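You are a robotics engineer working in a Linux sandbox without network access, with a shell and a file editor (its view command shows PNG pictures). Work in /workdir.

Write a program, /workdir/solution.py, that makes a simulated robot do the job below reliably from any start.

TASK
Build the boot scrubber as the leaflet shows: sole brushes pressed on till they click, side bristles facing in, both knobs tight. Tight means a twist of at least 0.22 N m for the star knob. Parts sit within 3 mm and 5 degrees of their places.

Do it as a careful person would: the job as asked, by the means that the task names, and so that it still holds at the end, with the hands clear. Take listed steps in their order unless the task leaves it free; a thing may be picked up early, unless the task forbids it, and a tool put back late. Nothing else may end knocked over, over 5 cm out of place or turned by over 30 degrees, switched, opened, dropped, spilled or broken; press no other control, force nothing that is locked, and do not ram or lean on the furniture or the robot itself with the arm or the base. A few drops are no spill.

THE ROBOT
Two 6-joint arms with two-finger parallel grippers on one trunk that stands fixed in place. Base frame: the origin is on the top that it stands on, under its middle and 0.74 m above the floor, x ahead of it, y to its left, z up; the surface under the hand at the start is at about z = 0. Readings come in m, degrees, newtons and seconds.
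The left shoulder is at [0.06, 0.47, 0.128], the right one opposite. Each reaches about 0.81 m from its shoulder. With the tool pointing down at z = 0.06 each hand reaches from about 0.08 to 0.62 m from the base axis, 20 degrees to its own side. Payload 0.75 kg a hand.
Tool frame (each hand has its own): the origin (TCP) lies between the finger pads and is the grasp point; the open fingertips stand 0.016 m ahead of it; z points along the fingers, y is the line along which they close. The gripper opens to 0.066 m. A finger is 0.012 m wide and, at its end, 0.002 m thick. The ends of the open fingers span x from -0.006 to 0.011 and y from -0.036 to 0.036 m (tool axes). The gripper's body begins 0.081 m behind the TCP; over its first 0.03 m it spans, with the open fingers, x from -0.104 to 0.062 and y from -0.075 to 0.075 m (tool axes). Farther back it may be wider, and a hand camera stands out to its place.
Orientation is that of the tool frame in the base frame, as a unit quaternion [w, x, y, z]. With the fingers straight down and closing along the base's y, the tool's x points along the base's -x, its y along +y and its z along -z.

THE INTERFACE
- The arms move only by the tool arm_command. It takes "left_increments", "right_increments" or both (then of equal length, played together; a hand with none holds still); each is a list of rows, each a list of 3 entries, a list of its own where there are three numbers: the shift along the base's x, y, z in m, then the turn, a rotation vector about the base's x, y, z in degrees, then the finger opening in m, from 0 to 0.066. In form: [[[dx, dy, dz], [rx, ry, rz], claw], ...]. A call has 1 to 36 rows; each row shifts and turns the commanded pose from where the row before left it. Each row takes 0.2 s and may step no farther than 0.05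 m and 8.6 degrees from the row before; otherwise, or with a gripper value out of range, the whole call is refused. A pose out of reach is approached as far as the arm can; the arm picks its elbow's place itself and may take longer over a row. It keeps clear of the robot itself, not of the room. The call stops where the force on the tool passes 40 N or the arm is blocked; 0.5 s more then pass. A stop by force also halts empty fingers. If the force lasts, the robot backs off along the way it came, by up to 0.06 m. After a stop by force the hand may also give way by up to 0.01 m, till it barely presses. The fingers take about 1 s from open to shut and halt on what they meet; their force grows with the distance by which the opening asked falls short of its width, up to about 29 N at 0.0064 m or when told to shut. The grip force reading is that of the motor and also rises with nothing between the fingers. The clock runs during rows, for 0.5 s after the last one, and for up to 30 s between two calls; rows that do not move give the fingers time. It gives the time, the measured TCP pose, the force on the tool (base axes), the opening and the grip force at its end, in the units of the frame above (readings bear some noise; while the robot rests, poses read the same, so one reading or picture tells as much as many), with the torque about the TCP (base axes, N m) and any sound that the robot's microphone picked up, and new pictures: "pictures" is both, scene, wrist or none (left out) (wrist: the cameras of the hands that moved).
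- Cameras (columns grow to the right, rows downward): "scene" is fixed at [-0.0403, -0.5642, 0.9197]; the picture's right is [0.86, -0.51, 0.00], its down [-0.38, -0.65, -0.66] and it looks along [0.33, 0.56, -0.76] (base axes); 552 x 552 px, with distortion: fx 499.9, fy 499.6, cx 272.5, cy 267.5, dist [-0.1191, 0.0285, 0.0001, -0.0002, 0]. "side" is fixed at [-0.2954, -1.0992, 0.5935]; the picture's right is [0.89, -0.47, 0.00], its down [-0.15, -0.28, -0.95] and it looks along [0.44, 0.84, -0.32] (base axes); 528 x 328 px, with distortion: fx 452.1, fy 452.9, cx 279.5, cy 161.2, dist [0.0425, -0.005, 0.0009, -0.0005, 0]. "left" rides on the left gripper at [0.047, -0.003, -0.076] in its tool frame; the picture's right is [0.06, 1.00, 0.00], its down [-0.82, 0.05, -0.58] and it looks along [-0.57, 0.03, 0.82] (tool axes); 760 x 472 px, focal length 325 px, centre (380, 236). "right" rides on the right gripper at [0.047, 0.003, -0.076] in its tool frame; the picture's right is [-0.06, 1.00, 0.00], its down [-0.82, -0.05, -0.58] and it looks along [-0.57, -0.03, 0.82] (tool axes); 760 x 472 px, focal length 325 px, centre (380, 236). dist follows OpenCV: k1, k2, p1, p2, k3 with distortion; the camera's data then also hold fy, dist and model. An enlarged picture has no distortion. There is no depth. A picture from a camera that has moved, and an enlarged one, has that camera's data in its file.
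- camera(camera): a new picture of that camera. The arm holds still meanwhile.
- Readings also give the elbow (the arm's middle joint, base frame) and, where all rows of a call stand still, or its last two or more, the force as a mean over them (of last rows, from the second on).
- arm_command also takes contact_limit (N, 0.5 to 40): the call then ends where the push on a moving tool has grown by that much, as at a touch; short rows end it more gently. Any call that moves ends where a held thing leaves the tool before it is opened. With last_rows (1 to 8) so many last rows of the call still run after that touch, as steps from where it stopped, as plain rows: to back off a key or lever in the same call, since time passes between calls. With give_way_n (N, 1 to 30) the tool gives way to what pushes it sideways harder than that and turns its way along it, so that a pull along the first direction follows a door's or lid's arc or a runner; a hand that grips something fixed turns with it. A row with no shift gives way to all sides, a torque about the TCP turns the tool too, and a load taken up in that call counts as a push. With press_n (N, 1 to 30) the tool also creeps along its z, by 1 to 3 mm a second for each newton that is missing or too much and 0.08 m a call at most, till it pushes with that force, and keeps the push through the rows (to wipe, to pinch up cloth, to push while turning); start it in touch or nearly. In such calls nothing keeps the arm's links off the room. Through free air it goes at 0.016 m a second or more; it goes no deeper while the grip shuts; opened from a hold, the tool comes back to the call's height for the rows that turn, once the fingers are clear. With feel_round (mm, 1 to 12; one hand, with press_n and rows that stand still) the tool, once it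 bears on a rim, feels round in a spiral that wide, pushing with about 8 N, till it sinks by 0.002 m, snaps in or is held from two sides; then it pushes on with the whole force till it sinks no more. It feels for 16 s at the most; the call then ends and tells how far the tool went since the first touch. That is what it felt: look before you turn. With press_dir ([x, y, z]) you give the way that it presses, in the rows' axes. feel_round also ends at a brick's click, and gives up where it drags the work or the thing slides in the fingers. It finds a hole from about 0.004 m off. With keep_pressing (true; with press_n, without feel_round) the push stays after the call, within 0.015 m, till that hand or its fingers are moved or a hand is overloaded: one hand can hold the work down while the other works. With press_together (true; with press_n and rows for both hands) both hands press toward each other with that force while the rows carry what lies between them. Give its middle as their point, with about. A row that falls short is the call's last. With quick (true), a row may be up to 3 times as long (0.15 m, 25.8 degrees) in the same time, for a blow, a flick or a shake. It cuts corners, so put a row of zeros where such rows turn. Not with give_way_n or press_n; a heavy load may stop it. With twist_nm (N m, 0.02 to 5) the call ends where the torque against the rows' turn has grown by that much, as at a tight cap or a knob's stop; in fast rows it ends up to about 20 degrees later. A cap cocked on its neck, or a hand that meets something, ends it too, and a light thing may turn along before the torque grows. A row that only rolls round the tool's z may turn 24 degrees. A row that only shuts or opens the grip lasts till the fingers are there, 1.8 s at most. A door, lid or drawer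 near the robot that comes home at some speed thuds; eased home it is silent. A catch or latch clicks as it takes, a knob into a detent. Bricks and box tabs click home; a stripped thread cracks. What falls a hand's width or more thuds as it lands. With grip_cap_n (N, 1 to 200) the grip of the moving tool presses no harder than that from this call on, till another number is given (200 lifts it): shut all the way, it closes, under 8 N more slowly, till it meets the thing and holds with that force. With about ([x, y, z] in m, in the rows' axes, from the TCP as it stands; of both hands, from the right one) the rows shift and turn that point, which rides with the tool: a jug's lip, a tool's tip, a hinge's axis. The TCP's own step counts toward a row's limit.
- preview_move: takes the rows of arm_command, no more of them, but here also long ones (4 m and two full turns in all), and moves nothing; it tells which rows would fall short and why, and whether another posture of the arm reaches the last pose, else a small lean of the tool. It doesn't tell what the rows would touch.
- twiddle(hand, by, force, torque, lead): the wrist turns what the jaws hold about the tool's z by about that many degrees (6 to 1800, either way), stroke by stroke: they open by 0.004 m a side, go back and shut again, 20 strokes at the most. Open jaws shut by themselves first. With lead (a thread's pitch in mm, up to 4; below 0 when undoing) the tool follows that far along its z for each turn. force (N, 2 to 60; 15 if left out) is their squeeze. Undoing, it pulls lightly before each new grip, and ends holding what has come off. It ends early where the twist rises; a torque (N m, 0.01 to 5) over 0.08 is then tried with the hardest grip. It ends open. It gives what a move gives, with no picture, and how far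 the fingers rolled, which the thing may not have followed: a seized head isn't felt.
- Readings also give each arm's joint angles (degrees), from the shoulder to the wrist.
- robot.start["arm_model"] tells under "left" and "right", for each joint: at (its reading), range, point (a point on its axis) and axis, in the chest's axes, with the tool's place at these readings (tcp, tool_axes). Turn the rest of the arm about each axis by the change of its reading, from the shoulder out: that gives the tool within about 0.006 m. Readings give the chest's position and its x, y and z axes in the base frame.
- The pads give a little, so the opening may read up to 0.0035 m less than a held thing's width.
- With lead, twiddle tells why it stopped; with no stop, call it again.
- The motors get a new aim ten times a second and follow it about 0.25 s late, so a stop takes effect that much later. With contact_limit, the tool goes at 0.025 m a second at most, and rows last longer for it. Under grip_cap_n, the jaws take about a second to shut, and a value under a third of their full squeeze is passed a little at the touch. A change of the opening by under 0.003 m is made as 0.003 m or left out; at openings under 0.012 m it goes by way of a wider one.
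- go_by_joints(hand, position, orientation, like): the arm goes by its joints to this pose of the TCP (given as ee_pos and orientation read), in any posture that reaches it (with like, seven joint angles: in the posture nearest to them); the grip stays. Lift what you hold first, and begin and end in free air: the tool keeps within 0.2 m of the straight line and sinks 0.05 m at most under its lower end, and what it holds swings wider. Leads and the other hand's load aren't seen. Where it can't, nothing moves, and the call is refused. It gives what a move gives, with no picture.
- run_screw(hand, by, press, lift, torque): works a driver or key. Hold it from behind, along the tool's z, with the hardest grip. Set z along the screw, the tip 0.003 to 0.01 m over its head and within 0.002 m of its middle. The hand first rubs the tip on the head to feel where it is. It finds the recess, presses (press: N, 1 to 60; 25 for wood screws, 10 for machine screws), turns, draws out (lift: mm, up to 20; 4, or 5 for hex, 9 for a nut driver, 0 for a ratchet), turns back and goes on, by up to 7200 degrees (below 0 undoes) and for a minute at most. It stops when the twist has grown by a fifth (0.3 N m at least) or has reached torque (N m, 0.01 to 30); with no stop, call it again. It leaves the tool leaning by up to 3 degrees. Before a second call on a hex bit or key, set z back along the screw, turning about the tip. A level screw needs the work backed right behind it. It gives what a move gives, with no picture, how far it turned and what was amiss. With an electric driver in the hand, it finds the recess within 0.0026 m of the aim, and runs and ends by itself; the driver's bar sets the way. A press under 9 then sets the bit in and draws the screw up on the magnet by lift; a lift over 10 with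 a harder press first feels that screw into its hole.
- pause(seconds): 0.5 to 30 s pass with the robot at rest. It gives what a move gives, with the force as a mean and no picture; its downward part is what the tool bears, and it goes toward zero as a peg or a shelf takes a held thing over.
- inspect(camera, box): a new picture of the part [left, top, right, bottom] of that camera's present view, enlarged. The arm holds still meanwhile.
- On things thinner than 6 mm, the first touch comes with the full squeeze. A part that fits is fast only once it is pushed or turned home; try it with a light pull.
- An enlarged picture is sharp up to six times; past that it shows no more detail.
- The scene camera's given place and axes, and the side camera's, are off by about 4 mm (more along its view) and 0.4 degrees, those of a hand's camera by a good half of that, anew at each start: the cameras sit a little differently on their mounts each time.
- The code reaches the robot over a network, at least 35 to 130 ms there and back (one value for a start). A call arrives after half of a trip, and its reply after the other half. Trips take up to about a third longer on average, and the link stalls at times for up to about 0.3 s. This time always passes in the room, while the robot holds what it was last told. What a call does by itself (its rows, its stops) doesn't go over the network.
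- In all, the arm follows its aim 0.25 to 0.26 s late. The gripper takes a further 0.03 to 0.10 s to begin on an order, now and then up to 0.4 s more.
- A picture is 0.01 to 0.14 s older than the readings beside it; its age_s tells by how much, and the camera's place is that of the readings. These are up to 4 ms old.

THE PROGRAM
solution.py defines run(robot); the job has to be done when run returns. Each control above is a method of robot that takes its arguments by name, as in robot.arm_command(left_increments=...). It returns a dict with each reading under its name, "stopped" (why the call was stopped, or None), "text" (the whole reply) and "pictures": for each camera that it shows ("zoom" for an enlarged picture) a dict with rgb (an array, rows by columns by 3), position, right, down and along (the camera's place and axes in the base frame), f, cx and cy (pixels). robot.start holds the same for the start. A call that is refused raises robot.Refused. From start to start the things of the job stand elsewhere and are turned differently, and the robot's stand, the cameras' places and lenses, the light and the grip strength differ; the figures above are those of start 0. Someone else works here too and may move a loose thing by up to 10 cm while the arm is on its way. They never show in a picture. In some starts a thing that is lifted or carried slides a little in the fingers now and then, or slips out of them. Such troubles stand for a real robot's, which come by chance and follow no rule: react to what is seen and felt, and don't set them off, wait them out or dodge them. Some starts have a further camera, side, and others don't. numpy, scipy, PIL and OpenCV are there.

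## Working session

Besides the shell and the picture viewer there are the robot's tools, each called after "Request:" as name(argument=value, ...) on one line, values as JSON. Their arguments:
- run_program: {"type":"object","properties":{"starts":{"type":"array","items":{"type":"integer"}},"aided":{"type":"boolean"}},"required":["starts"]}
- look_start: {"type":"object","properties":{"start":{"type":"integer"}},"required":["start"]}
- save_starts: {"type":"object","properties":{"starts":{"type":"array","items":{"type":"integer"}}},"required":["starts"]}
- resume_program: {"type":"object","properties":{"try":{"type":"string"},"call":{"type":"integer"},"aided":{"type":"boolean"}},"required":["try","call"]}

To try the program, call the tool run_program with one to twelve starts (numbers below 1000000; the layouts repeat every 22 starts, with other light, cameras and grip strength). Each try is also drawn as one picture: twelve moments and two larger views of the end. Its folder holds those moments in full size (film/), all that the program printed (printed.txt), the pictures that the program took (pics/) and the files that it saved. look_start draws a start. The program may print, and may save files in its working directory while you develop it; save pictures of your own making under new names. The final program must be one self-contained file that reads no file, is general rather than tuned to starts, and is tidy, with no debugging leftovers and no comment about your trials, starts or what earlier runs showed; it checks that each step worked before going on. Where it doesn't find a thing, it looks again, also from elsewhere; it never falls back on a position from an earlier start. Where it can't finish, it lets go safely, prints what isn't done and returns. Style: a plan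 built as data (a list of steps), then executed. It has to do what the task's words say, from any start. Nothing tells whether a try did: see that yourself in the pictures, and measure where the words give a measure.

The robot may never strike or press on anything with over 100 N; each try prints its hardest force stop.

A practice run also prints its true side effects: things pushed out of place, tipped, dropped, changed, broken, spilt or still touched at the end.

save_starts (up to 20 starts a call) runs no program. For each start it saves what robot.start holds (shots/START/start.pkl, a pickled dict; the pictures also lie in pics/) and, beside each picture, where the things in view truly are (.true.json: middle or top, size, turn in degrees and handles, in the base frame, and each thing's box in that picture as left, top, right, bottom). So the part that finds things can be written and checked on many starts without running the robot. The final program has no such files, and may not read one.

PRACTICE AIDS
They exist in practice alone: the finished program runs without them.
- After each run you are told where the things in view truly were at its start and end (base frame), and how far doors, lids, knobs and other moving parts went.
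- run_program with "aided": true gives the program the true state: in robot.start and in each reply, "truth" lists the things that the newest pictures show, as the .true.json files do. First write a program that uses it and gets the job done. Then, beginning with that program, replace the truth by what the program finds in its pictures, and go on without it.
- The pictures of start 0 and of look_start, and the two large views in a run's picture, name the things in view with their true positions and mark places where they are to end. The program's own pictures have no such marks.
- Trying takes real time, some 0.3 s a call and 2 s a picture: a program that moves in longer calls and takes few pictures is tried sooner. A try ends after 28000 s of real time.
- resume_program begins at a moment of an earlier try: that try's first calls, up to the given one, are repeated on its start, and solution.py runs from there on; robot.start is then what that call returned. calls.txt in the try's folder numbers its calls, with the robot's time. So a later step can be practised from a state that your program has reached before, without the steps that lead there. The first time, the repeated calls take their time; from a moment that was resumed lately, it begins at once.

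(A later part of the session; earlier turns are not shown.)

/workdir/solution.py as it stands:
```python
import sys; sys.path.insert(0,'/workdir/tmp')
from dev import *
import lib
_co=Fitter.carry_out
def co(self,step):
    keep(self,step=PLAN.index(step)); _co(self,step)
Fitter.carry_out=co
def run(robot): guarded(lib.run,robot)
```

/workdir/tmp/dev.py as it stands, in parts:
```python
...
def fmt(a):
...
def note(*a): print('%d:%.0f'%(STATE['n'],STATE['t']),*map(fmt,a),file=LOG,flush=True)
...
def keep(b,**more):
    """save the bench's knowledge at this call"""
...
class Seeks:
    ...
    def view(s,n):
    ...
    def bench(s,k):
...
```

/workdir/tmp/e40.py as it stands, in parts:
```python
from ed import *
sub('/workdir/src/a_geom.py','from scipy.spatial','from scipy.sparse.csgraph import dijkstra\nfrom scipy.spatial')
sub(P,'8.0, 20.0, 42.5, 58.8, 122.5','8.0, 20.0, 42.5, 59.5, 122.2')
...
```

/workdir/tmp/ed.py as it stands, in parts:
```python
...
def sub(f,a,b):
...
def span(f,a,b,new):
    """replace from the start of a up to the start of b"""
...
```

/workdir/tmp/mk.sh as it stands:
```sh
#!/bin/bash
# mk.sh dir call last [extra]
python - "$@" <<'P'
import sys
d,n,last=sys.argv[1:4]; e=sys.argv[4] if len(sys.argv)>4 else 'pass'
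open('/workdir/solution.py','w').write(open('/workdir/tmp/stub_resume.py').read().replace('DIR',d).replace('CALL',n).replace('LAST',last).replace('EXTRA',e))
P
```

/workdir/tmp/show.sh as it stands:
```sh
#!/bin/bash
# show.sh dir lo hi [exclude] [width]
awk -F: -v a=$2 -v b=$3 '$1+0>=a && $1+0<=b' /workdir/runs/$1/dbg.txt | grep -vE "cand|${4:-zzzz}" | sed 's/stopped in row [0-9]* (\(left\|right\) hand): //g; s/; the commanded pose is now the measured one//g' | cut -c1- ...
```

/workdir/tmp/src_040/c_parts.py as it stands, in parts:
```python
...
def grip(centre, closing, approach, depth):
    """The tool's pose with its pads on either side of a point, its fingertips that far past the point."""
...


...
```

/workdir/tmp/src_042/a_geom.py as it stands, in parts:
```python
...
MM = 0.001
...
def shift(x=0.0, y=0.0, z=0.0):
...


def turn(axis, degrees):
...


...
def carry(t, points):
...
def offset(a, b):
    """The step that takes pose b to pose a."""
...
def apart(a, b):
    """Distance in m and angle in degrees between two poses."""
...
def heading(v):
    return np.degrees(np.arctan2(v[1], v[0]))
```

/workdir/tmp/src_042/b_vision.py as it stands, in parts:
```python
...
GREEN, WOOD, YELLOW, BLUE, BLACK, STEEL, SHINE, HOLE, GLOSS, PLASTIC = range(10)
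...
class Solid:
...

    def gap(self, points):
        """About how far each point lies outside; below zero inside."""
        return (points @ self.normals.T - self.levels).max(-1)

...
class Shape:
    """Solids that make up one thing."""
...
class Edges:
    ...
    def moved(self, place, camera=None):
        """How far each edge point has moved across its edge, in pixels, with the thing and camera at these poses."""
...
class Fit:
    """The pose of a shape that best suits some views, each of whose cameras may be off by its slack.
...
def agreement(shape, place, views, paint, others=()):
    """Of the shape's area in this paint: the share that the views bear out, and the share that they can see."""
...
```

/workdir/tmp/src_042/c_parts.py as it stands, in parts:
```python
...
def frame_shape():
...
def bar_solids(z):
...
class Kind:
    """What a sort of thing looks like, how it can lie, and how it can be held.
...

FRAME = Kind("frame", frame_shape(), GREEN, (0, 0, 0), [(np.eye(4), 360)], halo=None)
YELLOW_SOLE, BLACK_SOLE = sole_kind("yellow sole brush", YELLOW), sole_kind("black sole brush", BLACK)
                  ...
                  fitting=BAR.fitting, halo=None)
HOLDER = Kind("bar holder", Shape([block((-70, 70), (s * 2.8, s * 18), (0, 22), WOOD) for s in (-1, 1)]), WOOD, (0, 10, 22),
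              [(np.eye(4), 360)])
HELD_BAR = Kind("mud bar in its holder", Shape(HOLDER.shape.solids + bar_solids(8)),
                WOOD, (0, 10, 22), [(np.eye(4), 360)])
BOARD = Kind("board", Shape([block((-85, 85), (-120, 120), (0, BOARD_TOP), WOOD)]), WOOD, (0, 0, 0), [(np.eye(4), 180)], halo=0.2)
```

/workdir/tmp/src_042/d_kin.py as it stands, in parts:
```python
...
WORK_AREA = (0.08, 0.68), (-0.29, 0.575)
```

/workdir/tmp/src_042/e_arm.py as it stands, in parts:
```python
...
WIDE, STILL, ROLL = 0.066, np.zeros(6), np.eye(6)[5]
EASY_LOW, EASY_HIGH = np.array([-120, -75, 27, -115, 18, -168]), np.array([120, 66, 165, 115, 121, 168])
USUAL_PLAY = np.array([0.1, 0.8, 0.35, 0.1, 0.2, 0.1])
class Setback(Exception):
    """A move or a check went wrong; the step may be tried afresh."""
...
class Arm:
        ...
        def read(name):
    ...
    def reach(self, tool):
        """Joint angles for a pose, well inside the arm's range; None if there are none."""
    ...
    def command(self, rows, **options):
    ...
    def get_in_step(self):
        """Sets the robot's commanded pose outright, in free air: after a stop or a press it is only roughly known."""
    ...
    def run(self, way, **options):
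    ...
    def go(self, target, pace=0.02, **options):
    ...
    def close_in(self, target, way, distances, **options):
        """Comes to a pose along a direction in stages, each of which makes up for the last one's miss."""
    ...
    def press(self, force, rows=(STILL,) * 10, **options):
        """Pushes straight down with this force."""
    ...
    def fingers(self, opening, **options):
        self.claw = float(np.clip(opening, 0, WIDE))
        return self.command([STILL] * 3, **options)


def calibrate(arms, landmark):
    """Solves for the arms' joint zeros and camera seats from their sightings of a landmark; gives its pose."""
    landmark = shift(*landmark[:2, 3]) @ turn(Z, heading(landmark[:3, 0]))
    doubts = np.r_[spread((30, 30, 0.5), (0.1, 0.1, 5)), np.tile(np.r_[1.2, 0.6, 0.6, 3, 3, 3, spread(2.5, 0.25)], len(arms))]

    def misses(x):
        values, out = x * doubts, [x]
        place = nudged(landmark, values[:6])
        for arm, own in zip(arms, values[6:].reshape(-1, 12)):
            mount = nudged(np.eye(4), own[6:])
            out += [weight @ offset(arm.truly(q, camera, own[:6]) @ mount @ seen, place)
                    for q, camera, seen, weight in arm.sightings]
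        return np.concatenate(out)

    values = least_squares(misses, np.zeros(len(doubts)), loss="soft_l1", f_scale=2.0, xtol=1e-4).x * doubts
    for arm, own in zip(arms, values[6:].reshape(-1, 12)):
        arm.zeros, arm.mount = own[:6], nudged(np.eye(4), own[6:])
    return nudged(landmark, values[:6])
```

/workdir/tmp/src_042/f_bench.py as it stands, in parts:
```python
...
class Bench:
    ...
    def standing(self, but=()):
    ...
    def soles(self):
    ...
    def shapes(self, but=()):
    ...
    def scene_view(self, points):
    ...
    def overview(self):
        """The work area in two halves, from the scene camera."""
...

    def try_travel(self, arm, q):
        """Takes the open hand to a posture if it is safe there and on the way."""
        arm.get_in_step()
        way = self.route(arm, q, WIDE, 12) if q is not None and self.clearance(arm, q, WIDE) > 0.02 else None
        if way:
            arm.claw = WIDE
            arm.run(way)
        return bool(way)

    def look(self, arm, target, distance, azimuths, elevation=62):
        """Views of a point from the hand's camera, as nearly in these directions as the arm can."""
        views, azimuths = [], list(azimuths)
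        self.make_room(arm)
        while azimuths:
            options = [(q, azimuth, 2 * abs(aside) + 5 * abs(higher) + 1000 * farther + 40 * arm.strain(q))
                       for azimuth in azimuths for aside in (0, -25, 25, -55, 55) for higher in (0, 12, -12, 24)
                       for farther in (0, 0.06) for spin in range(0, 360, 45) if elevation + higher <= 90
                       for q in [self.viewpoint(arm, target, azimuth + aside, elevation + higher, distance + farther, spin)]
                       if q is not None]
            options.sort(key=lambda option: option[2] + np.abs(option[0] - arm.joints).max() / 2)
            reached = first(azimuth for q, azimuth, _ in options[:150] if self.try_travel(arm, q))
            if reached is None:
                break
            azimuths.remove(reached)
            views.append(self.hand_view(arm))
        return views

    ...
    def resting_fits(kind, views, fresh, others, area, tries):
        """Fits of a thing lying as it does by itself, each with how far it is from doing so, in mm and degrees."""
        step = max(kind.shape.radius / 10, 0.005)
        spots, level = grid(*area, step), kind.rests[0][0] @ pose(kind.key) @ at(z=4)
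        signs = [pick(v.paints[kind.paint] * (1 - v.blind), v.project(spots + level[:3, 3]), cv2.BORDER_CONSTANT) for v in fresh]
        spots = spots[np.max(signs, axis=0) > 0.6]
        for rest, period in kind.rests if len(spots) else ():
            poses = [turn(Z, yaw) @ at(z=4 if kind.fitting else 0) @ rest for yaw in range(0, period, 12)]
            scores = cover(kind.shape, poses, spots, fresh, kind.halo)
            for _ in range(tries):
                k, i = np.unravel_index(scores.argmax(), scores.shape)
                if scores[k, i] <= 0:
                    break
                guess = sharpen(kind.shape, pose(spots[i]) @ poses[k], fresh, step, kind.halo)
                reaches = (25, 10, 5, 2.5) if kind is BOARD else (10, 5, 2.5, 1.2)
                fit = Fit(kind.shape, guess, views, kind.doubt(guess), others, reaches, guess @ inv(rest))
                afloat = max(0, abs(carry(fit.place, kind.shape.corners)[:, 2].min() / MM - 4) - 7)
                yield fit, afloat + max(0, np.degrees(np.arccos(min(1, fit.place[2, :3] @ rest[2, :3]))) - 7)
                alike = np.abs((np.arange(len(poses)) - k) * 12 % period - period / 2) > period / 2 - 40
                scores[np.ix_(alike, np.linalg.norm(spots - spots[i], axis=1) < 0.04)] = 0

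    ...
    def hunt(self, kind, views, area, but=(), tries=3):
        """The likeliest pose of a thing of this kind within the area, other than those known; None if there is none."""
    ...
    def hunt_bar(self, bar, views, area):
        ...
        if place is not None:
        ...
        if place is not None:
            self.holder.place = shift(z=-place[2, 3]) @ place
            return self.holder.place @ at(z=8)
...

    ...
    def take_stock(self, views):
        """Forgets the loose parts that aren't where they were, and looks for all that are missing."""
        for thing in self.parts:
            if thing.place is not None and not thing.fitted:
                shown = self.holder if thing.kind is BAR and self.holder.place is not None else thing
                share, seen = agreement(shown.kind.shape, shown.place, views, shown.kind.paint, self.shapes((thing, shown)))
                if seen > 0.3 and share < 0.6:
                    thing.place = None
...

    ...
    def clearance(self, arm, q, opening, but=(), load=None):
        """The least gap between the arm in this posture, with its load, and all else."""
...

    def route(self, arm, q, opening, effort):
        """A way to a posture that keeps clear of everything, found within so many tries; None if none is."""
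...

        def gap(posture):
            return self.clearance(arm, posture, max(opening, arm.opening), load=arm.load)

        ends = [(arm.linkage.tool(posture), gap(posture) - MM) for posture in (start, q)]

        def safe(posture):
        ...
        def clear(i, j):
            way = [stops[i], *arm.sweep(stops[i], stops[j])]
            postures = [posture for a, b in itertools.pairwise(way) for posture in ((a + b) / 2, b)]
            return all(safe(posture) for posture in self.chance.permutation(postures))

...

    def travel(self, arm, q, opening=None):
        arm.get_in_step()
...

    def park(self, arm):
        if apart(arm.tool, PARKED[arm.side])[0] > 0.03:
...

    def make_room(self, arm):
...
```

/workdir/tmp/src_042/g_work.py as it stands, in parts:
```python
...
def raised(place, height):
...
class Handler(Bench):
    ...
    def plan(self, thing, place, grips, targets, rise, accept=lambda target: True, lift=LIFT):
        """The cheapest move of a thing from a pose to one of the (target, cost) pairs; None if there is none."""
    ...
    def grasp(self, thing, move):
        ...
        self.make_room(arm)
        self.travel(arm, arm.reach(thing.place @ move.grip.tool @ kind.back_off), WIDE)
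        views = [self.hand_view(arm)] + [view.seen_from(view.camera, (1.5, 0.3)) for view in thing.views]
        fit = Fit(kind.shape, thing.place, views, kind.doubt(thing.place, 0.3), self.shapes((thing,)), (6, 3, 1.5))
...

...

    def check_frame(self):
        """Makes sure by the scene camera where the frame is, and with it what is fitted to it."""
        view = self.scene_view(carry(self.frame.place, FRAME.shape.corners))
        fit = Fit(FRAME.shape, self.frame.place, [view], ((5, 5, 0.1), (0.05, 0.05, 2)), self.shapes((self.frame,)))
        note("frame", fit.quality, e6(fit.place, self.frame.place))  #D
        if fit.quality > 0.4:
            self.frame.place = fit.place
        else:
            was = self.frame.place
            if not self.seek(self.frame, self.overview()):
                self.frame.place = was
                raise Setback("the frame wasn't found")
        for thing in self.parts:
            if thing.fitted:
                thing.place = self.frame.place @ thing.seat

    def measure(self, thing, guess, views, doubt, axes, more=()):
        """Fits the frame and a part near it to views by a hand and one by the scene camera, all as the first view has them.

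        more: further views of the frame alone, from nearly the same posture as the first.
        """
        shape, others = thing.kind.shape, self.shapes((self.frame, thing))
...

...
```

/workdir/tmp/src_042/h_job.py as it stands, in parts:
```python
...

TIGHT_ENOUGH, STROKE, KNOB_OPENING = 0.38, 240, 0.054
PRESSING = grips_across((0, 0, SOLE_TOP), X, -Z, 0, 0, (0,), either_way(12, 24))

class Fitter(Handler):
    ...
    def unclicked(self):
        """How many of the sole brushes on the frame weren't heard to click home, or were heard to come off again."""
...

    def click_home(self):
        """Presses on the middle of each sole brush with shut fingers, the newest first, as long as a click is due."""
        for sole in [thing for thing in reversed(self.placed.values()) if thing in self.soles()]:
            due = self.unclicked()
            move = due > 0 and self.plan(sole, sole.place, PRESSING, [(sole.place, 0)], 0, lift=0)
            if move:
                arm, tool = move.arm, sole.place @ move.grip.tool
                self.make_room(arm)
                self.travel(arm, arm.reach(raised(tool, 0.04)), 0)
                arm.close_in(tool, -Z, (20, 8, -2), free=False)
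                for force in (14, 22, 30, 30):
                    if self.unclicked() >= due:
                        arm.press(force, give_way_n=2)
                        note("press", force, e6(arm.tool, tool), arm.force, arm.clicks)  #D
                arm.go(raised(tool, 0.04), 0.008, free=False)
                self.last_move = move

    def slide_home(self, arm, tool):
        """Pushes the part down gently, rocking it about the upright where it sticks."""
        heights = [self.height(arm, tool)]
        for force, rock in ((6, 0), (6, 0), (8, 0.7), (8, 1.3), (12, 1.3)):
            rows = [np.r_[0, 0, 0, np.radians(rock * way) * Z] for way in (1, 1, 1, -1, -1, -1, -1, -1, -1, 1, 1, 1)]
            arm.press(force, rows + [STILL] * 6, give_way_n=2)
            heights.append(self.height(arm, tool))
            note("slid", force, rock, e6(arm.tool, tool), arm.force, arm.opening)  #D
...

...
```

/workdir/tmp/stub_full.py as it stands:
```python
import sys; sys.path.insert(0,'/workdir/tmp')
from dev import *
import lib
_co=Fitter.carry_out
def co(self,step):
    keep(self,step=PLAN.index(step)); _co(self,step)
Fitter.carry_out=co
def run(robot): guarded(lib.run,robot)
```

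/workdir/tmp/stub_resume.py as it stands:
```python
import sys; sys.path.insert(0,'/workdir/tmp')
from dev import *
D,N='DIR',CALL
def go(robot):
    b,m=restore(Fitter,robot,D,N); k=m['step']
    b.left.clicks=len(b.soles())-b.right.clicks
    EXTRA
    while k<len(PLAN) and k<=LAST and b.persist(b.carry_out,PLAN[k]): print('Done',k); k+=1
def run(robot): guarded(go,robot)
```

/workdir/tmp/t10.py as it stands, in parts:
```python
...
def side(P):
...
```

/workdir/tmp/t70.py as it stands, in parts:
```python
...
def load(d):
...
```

```bash
cd /workdir; cat > tmp/e82.py <<'E'
from ed import *
sub(A,'np.array([-120, -75, 27,','np.array([-120, -52, 27,')
# ---- routes
span(B,'    def try_travel(self','    def look(self','''    def try_travel(self, arm, q):
        """Takes the hand to a posture and opens it there, if that is safe."""
        arm.get_in_step()
        way = self.route(arm, q, 12) if q is not None and self.clearance(arm, q, WIDE) > 0.02 else None
        if way:
            arm.run(way)
            arm.open_to(WIDE)
        return bool(way)

''')
sub(B,'def route(self, arm, q, opening, effort):','def route(self, arm, q, effort):')
sub(B,'''            return self.clearance(arm, posture, max(opening, arm.opening), load=arm.load)

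        ends = [(arm.linkage.tool(posture), gap(posture) - MM) for posture in (start, q)]
''','''            return self.clearance(arm, posture, arm.opening, load=arm.load)

        ends = [(arm.linkage.tool(posture), max(gap(posture), -MM) - MM) for posture in (start, q)]
''')
sub(B,'''            postures = [posture for a, b in itertools.pairwise(way) for posture in ((a + b) / 2, b)]
''','''            postures = [posture for k, (a, b) in enumerate(itertools.pairwise(way))
                        for posture in np.linspace(a, b, 7 if i == 0 and k < 2 else 3)[1:]]
''')
span(B,'    def travel(self','    def park(self','''    def travel(self, arm, q):
        arm.get_in_step()
        way = None if q is None else self.route(arm, q, 20) or self.route(arm, q, 120)
        if way is None:
            note("noway", arm.side, arm.joints, q); keep(self, q=q)  #D
            raise Setback("there is no clear way")
        arm.run(way)

''')
sub(A,'''        return self.command([STILL] * 3, **options)

''','''        return self.command([STILL] * 3, **options)

    def open_to(self, opening):
        if abs(opening - self.claw) > 0.002:
            self.fingers(opening)

''')
sub(W,'''        self.travel(arm, arm.reach(thing.place @ move.grip.tool @ kind.back_off), WIDE)
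''','''        self.travel(arm, arm.reach(thing.place @ move.grip.tool @ kind.back_off))
        arm.open_to(WIDE if self.clearance(arm, arm.joints, WIDE) > 0.004 else move.taking)
''')
# ---- clicking
span(J,'    def click_home(self','    def slide_home','''    def click_home(self):
        """Presses on the middle of each sole brush, the newest first, as long as a click is due; rocks it where it jams."""
        for sole in [thing for thing in reversed(self.placed.values()) if thing in self.soles()]:
            due = self.unclicked()
            move = due > 0 and self.plan(sole, sole.place, PRESSING, [(sole.place, 0)], 0, lift=0)
            if move:
                arm, tool, across = move.arm, sole.place @ move.grip.tool, sole.place[:3, 0]
                self.make_room(arm)
                self.travel(arm, arm.reach(raised(tool, 0.09)))
                arm.open_to(PRESS_OPENING)
                arm.close_in(tool, -Z, (40, 20, 10, 5))
                arm.close_in(tool, -Z, (-2,), free=False)
                note("on it", e6(arm.tool, tool), arm.force, arm.opening)  #D
                for force, rock in ((14, 0), (22, 0), (22, 1), (30, 1.4), (30, 2)):
                    if self.unclicked() >= due:
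                        inward = across * np.sign(offset(tool, arm.tool)[:3] @ across)
                        arm.press(force, [np.r_[way * rock * MM * inward, 0, 0, 0] for way in TO_AND_FRO])
                        note("press", force, e6(arm.tool, tool), arm.force, arm.clicks)  #D
                arm.press(1, give_way_n=1)
                arm.go(raised(tool, 0.09), 0.012, free=False)
                note("off", e6(arm.tool, raised(tool, 0.09)))  #D
                self.last_move = move

''')
sub(J,'''for way in (1, 1, 1, -1, -1, -1, -1, -1, -1, 1, 1, 1)]''','for way in TO_AND_FRO]')
sub(J,'''TIGHT_ENOUGH, STROKE, KNOB_OPENING = 0.38, 240, 0.054
''','''TIGHT_ENOUGH, STROKE, KNOB_OPENING, PRESS_OPENING = 0.38, 240, 0.054, 0.012
TO_AND_FRO = np.repeat([1, -1, -1, 1], 3)
''')
sub(J,'[(sole.place, 0)], 0, lift=0)','[(sole.place, 0)], 0.09, lift=0.09)')
# ---- the frame with what is on it
sub(V,'''    def gap(self, points):
        """About how far each point''','''    def moved(self, place):
        other = copy.copy(self)
        other.normals, other.corners = self.normals @ place[:3, :3].T, carry(place, self.corners)
        other.levels = self.levels + other.normals @ place[:3, 3]
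        other.edges = [(carry(place, a), carry(place, b), *rest) for a, b, *rest in self.edges]
        other.quads = [(carry(place, quad), place[:3, :3] @ normal) for quad, normal in self.quads]
        return other

    def gap(self, points):
        """About how far each point''')
sub(B,'spots = spots[np.max(signs, axis=0) > 0.6]','spots = spots[(np.max(signs, axis=0) > 0.6) | (kind.paint == GREEN)]')
span(W,'    def check_frame(self','    def measure(self','''    def check_frame(self):
        """Makes sure by the scene camera where the frame is, and with it what is fitted to it."""
        riders = [part for part in self.parts if part.fitted]

        def confirmed(guess):
            others = self.shapes((self.frame, *riders)) + [(part.kind.shape, guess @ part.seat) for part in riders]
            fit = Fit(FRAME.shape, guess, [self.scene_view(carry(guess, FRAME.shape.corners))], ((5, 5, 0.1), (0.05, 0.05, 2)), others)
            note("frame", fit.quality, e6(fit.place, self.frame.place))  #D
            if fit.quality > 0.4:
                self.frame.place = fit.place
                for part in riders:
                    part.place = fit.place @ part.seat
            return fit.quality > 0.4

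        if not confirmed(self.frame.place):
            whole = Shape(FRAME.shape.solids + [solid.moved(part.seat) for part in riders for solid in part.kind.shape.solids])
            found = self.hunt(Kind("scrubber", whole, GREEN, (0, 0, 0), UPRIGHT, halo=None), self.overview(), WORK_AREA, self.standing())
            if found is None or not confirmed(flat(found)):
                raise Setback("the frame wasn't found")

''')
sub(P,'''FRAME = Kind("frame", frame_shape(), GREEN, (0, 0, 0), [(np.eye(4), 360)], halo=None)''','''UPRIGHT = [(np.eye(4), 360)]
FRAME = Kind("frame", frame_shape(), GREEN, (0, 0, 0), UPRIGHT, halo=None)''')
sub(P,'''WOOD, (0, 10, 22),
              [(np.eye(4), 360)])''','''WOOD, (0, 10, 22), UPRIGHT)''')
sub(P,'''bar_solids(8)),
                WOOD, (0, 10, 22), [(np.eye(4), 360)])''','''bar_solids(8)), WOOD, (0, 10, 22), UPRIGHT)''')
sub('/workdir/src/a_geom.py','''    return np.degrees(np.arctan2(v[1], v[0]))
''','''    return np.degrees(np.arctan2(v[1], v[0]))


def flat(t):
    """The nearest pose that stands level on z = 0."""
    return shift(*t[:2, 3]) @ turn(Z, heading(t[:3, 0]))
''')
sub(A,'''    landmark = shift(*landmark[:2, 3]) @ turn(Z, heading(landmark[:3, 0]))
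''','''    landmark = flat(landmark)
''')
sub(B,'self.holder.place = shift(z=-place[2, 3]) @ place','self.holder.place = flat(place)')
# ---- the board may be moved too
sub(B,'''        for thing in self.parts:
            if thing.place is not None and not thing.fitted:''','''        for thing in (self.board, *self.parts):
            if thing.place is not None and not thing.fitted:''')
sub(B,'if seen > 0.3 and share < 0.6:','''note("stock", thing.kind.name, share, seen) if thing is self.board else 0  #D
                if seen > 0.3 and share < (0.85 if thing is self.board else 0.6):''')
E
cd tmp; python e82.py; cd ..; grep -n "flat\b" src/*.py | grep -v "def flat" | cut -c1-140; grep -n "travel(.*,.*,.*)" src/*.py | cut -c1-150
```

```text
src/b_vision.py:218:        flat = (np.asarray(pixels, float) - self.centre) / self.f
src/b_vision.py:219:        return np.concatenate([flat, np.ones(flat.shape[:-1] + (1,))], -1) @ self.camera[:3, :3].T
src/b_vision.py:232:    flat = np.asarray(pixels, np.float32).reshape(-1, 2)
src/b_vision.py:233:    padded = np.vstack([flat, np.zeros((-len(flat) % 512 + 512, 2), np.float32)]).reshape(-1, 512, 2)
src/b_vision.py:235:    return values.reshape((-1,) + image.shape[2:])[:len(flat)].reshape(pixels.shape[:-1] + image.shape[2:])
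src/b_vision.py:301:        flat = (self.normals * local[:, :2]).sum(1) / local[:, 2]
src/b_vision.py:302:        way = (np.c_[self.normals, -flat] * self.view.f / local[:, 2:]) @ camera[:3, :3].T
src/e_arm.py:213:    landmark = flat(landmark)
src/f_bench.py:196:            self.holder.place = flat(place)
src/g_work.py:75:        """The flat tops that things can stand on: the pose of each, its half sizes and its paint."""
src/g_work.py:89:        flat = heights[3] - heights[0] < 0.003
src/g_work.py:90:        if heights[0] < (level + 0.0045 if flat else 0):
src/g_work.py:91:            guess = raised(thing.place, level - heights[:4].mean() if flat else -heights[0])
src/g_work.py:284:            if found is None or not confirmed(flat(found)):
src/f_bench.py:103:    def try_travel(self, arm, q):
src/f_bench.py:253:                if self.try_travel(arm, self.viewpoint(arm, middle, heading(middle - arm.linkage.shoulder) + azimuth, elevation, di
src/f_bench.py:332:    def travel(self, arm, q):
src/g_work.py:167:        self.travel(arm, arm.reach(raised(tool, 0.04)))
src/h_job.py:79:                self.travel(arm, arm.reach(raised(tool, 0.09)))
```

```bash
cd /workdir; sed -i 's/def flat(t)/def levelled(t)/' src/a_geom.py; sed -i 's/= flat(landmark)/= levelled(landmark)/' src/e_arm.py; sed -i 's/= flat(place)/= levelled(place)/' src/f_bench.py; sed -i 's/confirmed(flat(found))/confirmed(levelled(found))/' src/g_work.py
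cat > tmp/t88.py <<'E'
import sys,io; sys.path.insert(0,'/workdir/tmp')
from t70 import *
import dev
def whole(b):
    riders=[p for p in b.parts if p.fitted]
    return Kind("scrubber",Shape(FRAME.shape.solids+[s.moved(p.seat) for p in riders for s in p.kind.shape.solids]),GREEN,(0,0,0),UPRIGHT,halo=None)
S=load('042_start99'); k=[k for k in S.seeks if k['n']==267][0]
b,t,vs=S.bench(k); t0=time.time(); print(fmt(b.hunt(whole(b),vs,WORK_AREA,b.standing())),time.time()-t0)
for d in ('042_start89','042_start97','042_start100','040_start43'):
    S=load(d); ns=sorted(S.raw); pairs=[(a,a+1) for a in ns if a+1 in S.raw and S.raw[a]['slack'][0]==.3 and S.raw[a+1]['slack'][0]==.3 and S.raw[a]['f']<2400 and S.raw[a+1]['f']<1500 and a+2 not in S.raw]
    o=[]
    for a in pairs[1:]:
        k=[k for k in S.seeks if k['n']>=a[1]]
        if not k: continue
        b,t,_=S.bench(k[0]); vs=[S.view(n) for n in a]; dev.LOG=io.StringIO()
        sh,se=agreement(BOARD.shape,b.board.place,vs,WOOD,b.shapes((b.board,))) if b.board.place is not None else (0,0)
        f=b.hunt(whole(b),vs,WORK_AREA,b.standing()); o.append('%d: n%d %s b%.2f/%.2f'%(a[0],sum(p.fitted for p in b.parts),'None' if f is None else '%.0fmm'%(apart(f,b.frame.place)[0]*1e3),sh,se)); S.cache.clear()
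    print(d,*o,sep='; ')
E
python tmp/t88.py | cut -c1-420; cat tmp/t23.py | head -40
```

```text
0:0   cand scrubber <297.3 219.6 -1.0|y3.7 t0.2> 0.766 0.987 2 1.08 0 0 0 4.44
0:0   cand scrubber <317.5 220.9 -1.1|y3.1 t0.8> 0.325 0.807 2 0.7 0 0 0 2.97
0:0   cand scrubber <298.3 222.2 -2.8|y-175.3 t0.6> 0.245 0.702 2 0.162 0 0 0 2.39
<297.3 219.6 -1.0|y3.7 t0.2> 2.51853084564209
042_start89; 40: n0 4mm b0.00/0.00; 58: n0 1mm b0.99/0.80; 95: n1 1mm b1.00/1.28; 159: n2 51mm b0.68/1.42; 170: n2 1mm b0.70/1.63; 241: n3 1mm b0.86/1.63; 279: n4 1mm b0.88/1.60; 336: n5 2mm b0.91/1.08; 394: n6 1mm b0.91/1.07; 516: n7 1mm b0.89/0.99
042_start97; 40: n0 9mm b0.00/0.00; 58: n0 1mm b0.99/0.76; 95: n1 1mm b1.00/1.38; 138: n2 1mm b0.99/1.94; 221: n3 1mm b1.00/2.00; 260: n4 1mm b1.00/2.00; 296: n5 2mm b1.00/1.91; 335: n6 2mm b0.99/1.88; 373: n6 1mm b0.98/1.88; 476: n7 1mm b0.98/1.88
042_start100; 56: n0 3mm b0.99/1.21; 121: n1 4mm b0.99/1.54; 184: n2 4mm b1.00/1.98; 207: n2 4mm b0.93/1.98; 271: n3 4mm b1.00/1.98; 312: n4 4mm b1.00/1.98; 349: n5 5mm b0.99/1.88; 390: n6 4mm b0.99/1.88; 492: n7 3mm b0.99/1.88
040_start43; 58: n0 2mm b0.98/1.39; 77: n0 2mm b0.94/1.44; 142: n1 2mm b0.98/1.44; 186: n2 2mm b0.99/1.99; 273: n3 2mm b0.99/1.99; 311: n4 2mm b0.99/1.83; 330: n4 2mm b0.99/1.83; 365: n5 3mm b1.00/1.71; 404: n6 3mm b1.00/1.71; 425: n6 4mm b1.00/1.69; 535: n7 5mm b1.00/1.69
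import sys,time,io; sys.path.insert(0,'/workdir/tmp')
from dev import *
import dev; dev.LOG=io.StringIO()
S=[s.seats[k] for s,k in zip(PLAN,(0,1,0,0,1,0,1,0))]
for s in map(int,sys.argv[1:]):
    b=true_bench(Handler,s,1 if s%2 else -1); out=[]
    order=[0,3,4,7,1,2,5,6]; seats=list(S)
    if np.linalg.norm((b.frame.place@S[4])[:3,3]-b.right.linkage.shoulder)<np.linalg.norm((b.frame.place@S[5])[:3,3]-b.right.linkage.shoulder): seats[4],seats[5]=S[5],S[4]
    for i,seat,rise in zip(order,seats,[s.rise*MM for s in PLAN]):
        t=b.parts[i]; o=t.kind.name[:2]+':'
        if t.place is None: out.append(o+'?'); continue
        goals=[(b.frame.place@seat@tw,0) for tw in t.kind.twins]; t0=time.time()
        for k in range(4):
            m=b.plan(t,t.place,t.kind.fitting,goals,rise)
            if m: o+=m.arm.side[0].upper(); break
            m=b.plan_stage(t,goals,rise)
            if not m: o+='FAIL'; break
            t.place=t.kind.settled(m.target); o+='%s(%.0f,%.0f,%.0f)'%(m.arm.side[0],*t.middle[:2]*100,carry(t.place,t.kind.shape.corners)[:,2].min()*1e3)
        if time.time()-t0>3: o+='[%.0fs]'%(time.time()-t0)
        t.seat=seat; t.place=b.frame.place@seat
        if t.kind is KNOB:
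            pl=raised(t.place,.007); m=b.plan(t,pl,KNOB.fitting,[(pl,0)],0,lift=0); o+="+"+(m.arm.side[0] if m else "FAIL")
        out.append(o)
    print(s,' '.join(out),flush=True)
```

```bash
cd /workdir; sed -i 's/share < (0.85 if/share < (0.9 if/' src/f_bench.py; nproc; python - <<'E'
s=open('/workdir/tmp/t23.py').read()
s=s.replace("        out.append(o)\n","        if 'sole' in t.kind.name:\n            m=b.plan(t,t.place,PRESSING,[(t.place,0)],0.09,lift=0.09); o+='+'+(m.arm.side[0]+'%.0f'%m.cost if m else 'FAIL')\n        out.append(o)\n") if 'PRESSING' not in s else s
open('/workdir/tmp/t23.py','w').write(s)
E
time (seq 0 21 | xargs -P 4 -n 1 python tmp/t23.py | sort -n | sed 's/([^)]*)//g')
```

```text
2
0 ye:lL[5s]+l0 bl:L+l1 bl:L+l1 mu:L si:rL[9s] si:R st:L+l st:L+l
1 ye:L+l0 bl:lL[7s]+l1 bl:lL[8s]+l1 mu:L si:rL[8s] si:R st:lL+l st:L+l
2 ye:L+l0 bl:lL[6s]+l1 bl:lL[9s]+l1 mu:L si:rL[5s] si:R st:L+l st:L+l
3 ye:L+l0 bl:lL[8s]+l1 bl:lL[8s]+l1 mu:L si:rL[5s] si:R st:llL[20s]+l st:L+l
4 ye:L+l0 bl:lL[8s]+l1 bl:lL[8s]+l1 mu:L si:rL[3s] si:R st:L+l st:L+l
5 ye:L+l0 bl:L+l1 bl:lL[10s]+l1 mu:L si:L si:R st:L+l st:L+l
6 ye:L+l0 bl:L+l1 bl:lL[8s]+l1 mu:L si:rR[4s] si:R st:lL+l st:L+l
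7 ye:lL[6s]+l0 bl:lL[5s]+l1 bl:lL[6s]+l1 mu:L si:R si:R st:L+l st:L+l
8 ye:lL[5s]+l0 bl:lL[10s]+l1 bl:lL[9s]+l1 mu:L si:rL[8s] si:R st:lL+l st:L+l
9 ye:L+l0 bl:L+l1 bl:lL[9s]+l1 mu:L si:R si:R st:lL+l st:L+l
10 ye:L+l0 bl:L+l1 bl:lL[10s]+l1 mu:L si:rL[12s] si:R st:llL[9s]+l st:L+l
11 ye:lL[5s]+l0 bl:lL[11s]+l1 bl:lL[11s]+l1 mu:L si:rL[29s] si:R st:L+l st:L+l
12 ye:lL[4s]+l0 bl:lL[8s]+l1 bl:lL[11s]+l1 mu:L si:R si:R st:L+l st:L+l
13 ye:L+l0 bl:lL[6s]+l1 bl:lL[8s]+l1 mu:L si:R si:R st:L+l st:L+l
14 ye:L+l0 bl:lL[13s]+l1 bl:lL[10s]+l1 mu:L si:L si:R st:L+l st:L+l
15 ye:lL[6s]+l0 bl:lL[9s]+l1 bl:L+l1 mu:L si:rL[4s] si:R st:lL+l st:L+l
16 ye:lL[5s]+l0 bl:lL[8s]+l1 bl:lL[7s]+l1 mu:L si:L si:L st:L+l st:L+l
17 ye:llL[8s]+l0 bl:lL[13s]+l1 bl:L+l1 mu:L si:rL[8s] si:R st:llL[6s]+l st:L+l
18 ye:L+l0 bl:lL[10s]+l1 bl:lL[10s]+l1 mu:L si:L si:rR[7s] st:L+l st:L+l
19 ye:lL+l0 bl:L+l1 bl:lL[6s]+l1 mu:L si:rR[8s] si:R st:L+l st:L+l
20 ye:L+l0 bl:L+l1 bl:lL[8s]+l1 mu:L si:L si:R st:llL[9s]+l st:L+l
21 ye:lL+l0 bl:L+l1 bl:llL[5s]+l1 mu:L si:R si:R st:L+l st:L+l
real	2m34.199s
user	5m0.388s
sys	0m1.516s
```

```bash
cd /workdir; grep KEPT runs/042_start91/dbg.txt | head -4; grep KEPT runs/042_start99/dbg.txt | head -5; tmp/mk.sh 042_start91 $(grep KEPT runs/042_start91/dbg.txt | sed -n 3p | cut -d: -f1) 0 "k=0"; python - <<'E'
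import re
s=open('/workdir/solution.py').read()
print(s)
E
```

```text
54:129 KEPT 0 step
68:172 KEPT 0 seat step
102:251 KEPT 0 step
119:290 KEPT 0 step
55:134 KEPT 0 step
89:239 KEPT 0 step
103:265 KEPT 0 seat step
139:355 KEPT 0 step
155:392 KEPT 1 step
import sys; sys.path.insert(0,'/workdir/tmp')
from dev import *
D,N='042_start91',102
def go(robot):
    b,m=restore(Fitter,robot,D,N); k=m['step']
    b.left.clicks=len(b.soles())-b.right.clicks
    k=0
    while k<len(PLAN) and k<=0 and b.persist(b.carry_out,PLAN[k]): print('Done',k); k+=1
def run(robot): guarded(go,robot)
```

```bash
cd /workdir; tmp/mk.sh 042_start91 102 0 "b.left.clicks=0"
```

```text
(no output)
```

Request:
resume_program(try="042_start91", call=102)

```text
start 91: the program ran to its end; ended at 296 s after 20 calls; force stops 0; side effects: none; picture: runs/043_start91/film.png
truly, at the start (base frame, m): scrubber frame middle [0.279, 0.106, 0.061], turned -88.0 degrees; mud bar middle [0.466, 0.134, 0.038], turned -74.0 degrees; blue side brush middle [0.338, -0.109, 0.033], turned -78.0 degrees; blue side brush middle [0.356, -0.195, 0.033], turned -78.0 degrees; black sole brush middle [0.326, 0.371, 0.025], turned -113.0 degrees; yellow sole brush middle [0.317, 0.287, 0.031], turned -92.0 degrees; black sole brush middle [0.361, 0.497, 0.021], turned 89.0 degrees; star knob middle [0.506, 0.386, 0.016], turned -92.0 degrees; star knob middle [0.474, 0.335, 0.023], turned -16.0 degrees; sole brush board middle [0.359, 0.349, 0.004], turned -92.0 degrees; yellow glove cap middle [0.4, -0.385, 0.036], turned -90.0 degrees; blower unit middle [0.316, -0.6, 0.043], turned -90.0 degrees; blue filter cover middle [0.26, -0.348, 0.022], turned -90.0 degrees; orange boot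 nozzle middle [0.383, -0.311, 0.048], turned -90.0 degrees; short tube middle [0.475, -0.385, 0.052], turned -90.0 degrees; long tube middle [0.475, -0.311, 0.082], turned -90.0 degrees
truly, at the end (base frame, m): scrubber frame middle [0.279, 0.106, 0.061], turned -88.0 degrees; mud bar middle [0.466, 0.134, 0.038], turned -74.0 degrees; blue side brush middle [0.338, -0.109, 0.033], turned -78.0 degrees; blue side brush middle [0.356, -0.195, 0.033], turned -78.0 degrees; black sole brush middle [0.326, 0.37, 0.025], turned -113.0 degrees; yellow sole brush middle [0.297, 0.106, 0.031], turned -88.0 degrees; black sole brush middle [0.361, 0.497, 0.021], turned 89.0 degrees; star knob middle [0.506, 0.386, 0.016], turned -92.0 degrees; star knob middle [0.474, 0.335, 0.023], turned -16.0 degrees; sole brush board middle [0.359, 0.349, 0.004], turned -92.0 degrees; air filter middle [0.26, -0.892, 0.019], turned 0.0 degrees; handle board middle [0.26, -1.08, 0.074], turned 0.0 degrees; long green panel middle [0.26, -1.12, 0.029], turned 0.0 degrees; orange boot nozzle middle [0.383, -0.889, 0.048], turned -90.0 degrees; filter board middle [0.36, -0.852, 0.012], turned -90.0 degrees; bar holder middle [0.466, 0.134, 0.011], turned -74.0 degrees
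Done 0
```

```bash
cd /workdir; tmp/show.sh 043_start91 100 400 "preview|route|in step" 130; n=$(grep -m1 SETBACK runs/042_start97/dbg.txt | cut -d: -f1); tmp/show.sh 042_start97 $((n-22)) $((n+40)) "preview|in step|KEPT|stage|route" 130
```

```text
103:0 frame 0.661 [0.12 0.26 -0.00 0.00 -0.00 0.00]
103:0 plan yellow sole brush 10 -0.4 left <0.0 0.0 61.0|y0.0 t180.0> <294.4 107.0 9.3|y-177.7 t2.9> 0.022 0.011
110:266 on it [0.55 -1.54 1.33 -0.44 -0.32 0.15] [0.10 0.10 9.10] 0.0122
111:269 press 14 [0.76 -1.83 0.62 -0.55 -0.44 0.15] [-1.00 1.90 14.7] 0
112:272    ! arm_command None heard: snap (heard)
112:272 press 22 [0.88 -1.83 0.12 -0.89 -0.57 0.04] [-2.40 4.90 22.8] 1
114:277 off [0.68 0.54 -9.00 1.08 0.82 -0.06]
122:296 measure (0.779 0.788 0.646) [0.08 -2.03 -0.14 -0.15 0.13 -0.06] (0.684 0.912 0.94) [2.85 0.45 -2.24 -0.28 -2.52 -0.01]
122:296 SEAT yellow sole brush 0.882 [-0.71 0.17 -0.79 -0.02 0.51 -0.02]
122:296 real 41.1 cpu 2.93
314:723 measure (0 0.633 0) [-0.31 -0.04 -0.11 -0.17 -0.16 -0.21] (0.838 0.912) [-3.39 -0.40 -0.32 0.53 0.42 -0.05]
317:728 over [0.27 0.28 64.1 0.12 -0.14 -0.21]
318:729 lower 55.2 [-0.02 -0.19 64.2 1.00 -0.35 0.14] [2.10 6.40 3.00] 0.0536
319:736    ! arm_command it sank and bears again, or is held from two sides the right tool went since the first touch: [0.0001, -0
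319:736 felt [0.03 -1.47 46.2 2.68 0.54 1.25] [-0.20 -1.20 1.90] 0.0536
320:740 slid 6 0 [-0.04 -1.56 45.8 3.09 0.58 1.37] [0.30 -4.00 6.20] 0.0536
321:744 slid 6 0 [0.11 -1.75 44.5 3.33 0.44 1.61] [-0.10 -3.40 4.40] 0.0536
322:748 slid 8 0.7 [-0.54 -2.04 38.4 3.87 0.67 1.24] [-0.60 0.00 7.10] 0.0536
323:753 slid 8 1.3 [-0.74 -2.31 14.6 3.75 0.32 1.23] [-1.90 -2.60 1.10] 0.0536
324:757 slid 12 1.3 [-0.83 -1.34 -0.02 3.89 -0.61 1.02] [-0.70 -4.50 9.10] 0.0536
325:760 eased [-0.89 -2.46 0.12 3.07 -0.53 0.83] [0.50 0.70 1.00]
326:761 let go <112.8 136.1 84.7|y81.8 t2.9> [0.30 -2.00 0.00] 0
333:784 measure (0.733 0.693) [-0.60 3.82 -0.30 -0.28 0.39 -0.03] (0.727 0.897) [-0.30 -2.66 3.93 -2.99 -0.01 0.43]
333:784 SEAT side brush 0.83 [-0.71 -8.32 3.68 0.31 -0.56 1.09]
333:784 SETBACK the side brush isn't in its place
334:784 frame 0.569 [-2.07 -5.51 0.02 0.02 0.03 -0.21]
340:794 perched 0.912 <113.8 132.3 86.7|y82.3 t0.7>
340:794 ground 0.00788 [61.4 61.4 61.4 61.4] <113.8 132.3 86.7|y82.3 t0.7>
340:794 plan side brush 49 0.3 left <16.0 0.0 18.0|y0.0 t180.0> <112.1 132.2 84.9|y80.9 t0.1> 0.066 0.065
342:802 pre <113.9 134.4 86.7|y82.2 t0.9> (0.93 0.925 0.865) [0.07 2.13 0.02 -0.05 -0.15 -0.11]
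345:808 at grip [-0.13 -0.21 1.00 -0.13 2.41 0.53] [-0.30 0.40 1.10]
346:810 shut 0.0536 0.054 [0.60 0.60 9.20] [-0.92 -0.09 -1.22 0.08 0.23 -0.11]
347:812 lifted 0.0536 [0.00 0.40 -3.90]
348:812 frame 0.435 [0.54 1.23 -0.01 0.01 -0.04 -0.09]
353:816 measure (0.286 0.491 0.446) [0.45 0.73 -0.05 0.20 -0.11 0.07] (0.905 0.911) [-1.16 0.27 0.95 0.64 -0.01 0.03]
356:821 over [-0.37 -0.44 67.0 -0.04 0.21 -0.02]
357:823 lower 55.2 [0.31 0.44 55.5 -0.06 0.06 0.35] [-0.20 -1.00 0.70] 0.0536
358:827 slid 6 0 [0.30 0.39 6.32 -0.00 0.03 0.25] [-0.20 0.10 0.60] 0.0536
359:831 slid 6 0 [0.24 0.52 0.58 -0.19 0.47 0.22] [-0.10 1.30 17.5] 0.0536
360:835 slid 8 0.7 [0.42 0.01 0.66 -0.77 0.30 -0.68] [0.00 -0.50 9.50] 0.0536
361:838 eased [0.41 0.41 0.75 -0.94 0.31 0.12] [0.90 -2.50 -3.20]
362:839 let go <113.2 133.9 85.5|y81.0 t0.8> [-0.40 -0.60 -0.80] 3
371:866 measure (0.527 0.87 0.523) [1.12 -0.34 0.30 -0.10 0.20 0.09] (0.798 0.947 0.842) [0.64 -0.53 0.54 0.87 -0.35 -0.04]
371:866 SEAT side brush 0.88 [-0.29 0.05 0.66 0.22 -0.45 0.06]
372:866 frame 0.536 [-0.04 -0.46 0.00 0.02 0.02 0.07]
```

```bash
cd /workdir; cp tmp/stub_full.py solution.py; rm -rf tmp/src_044; cp -r src tmp/src_044
```

```text
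(no output)
```

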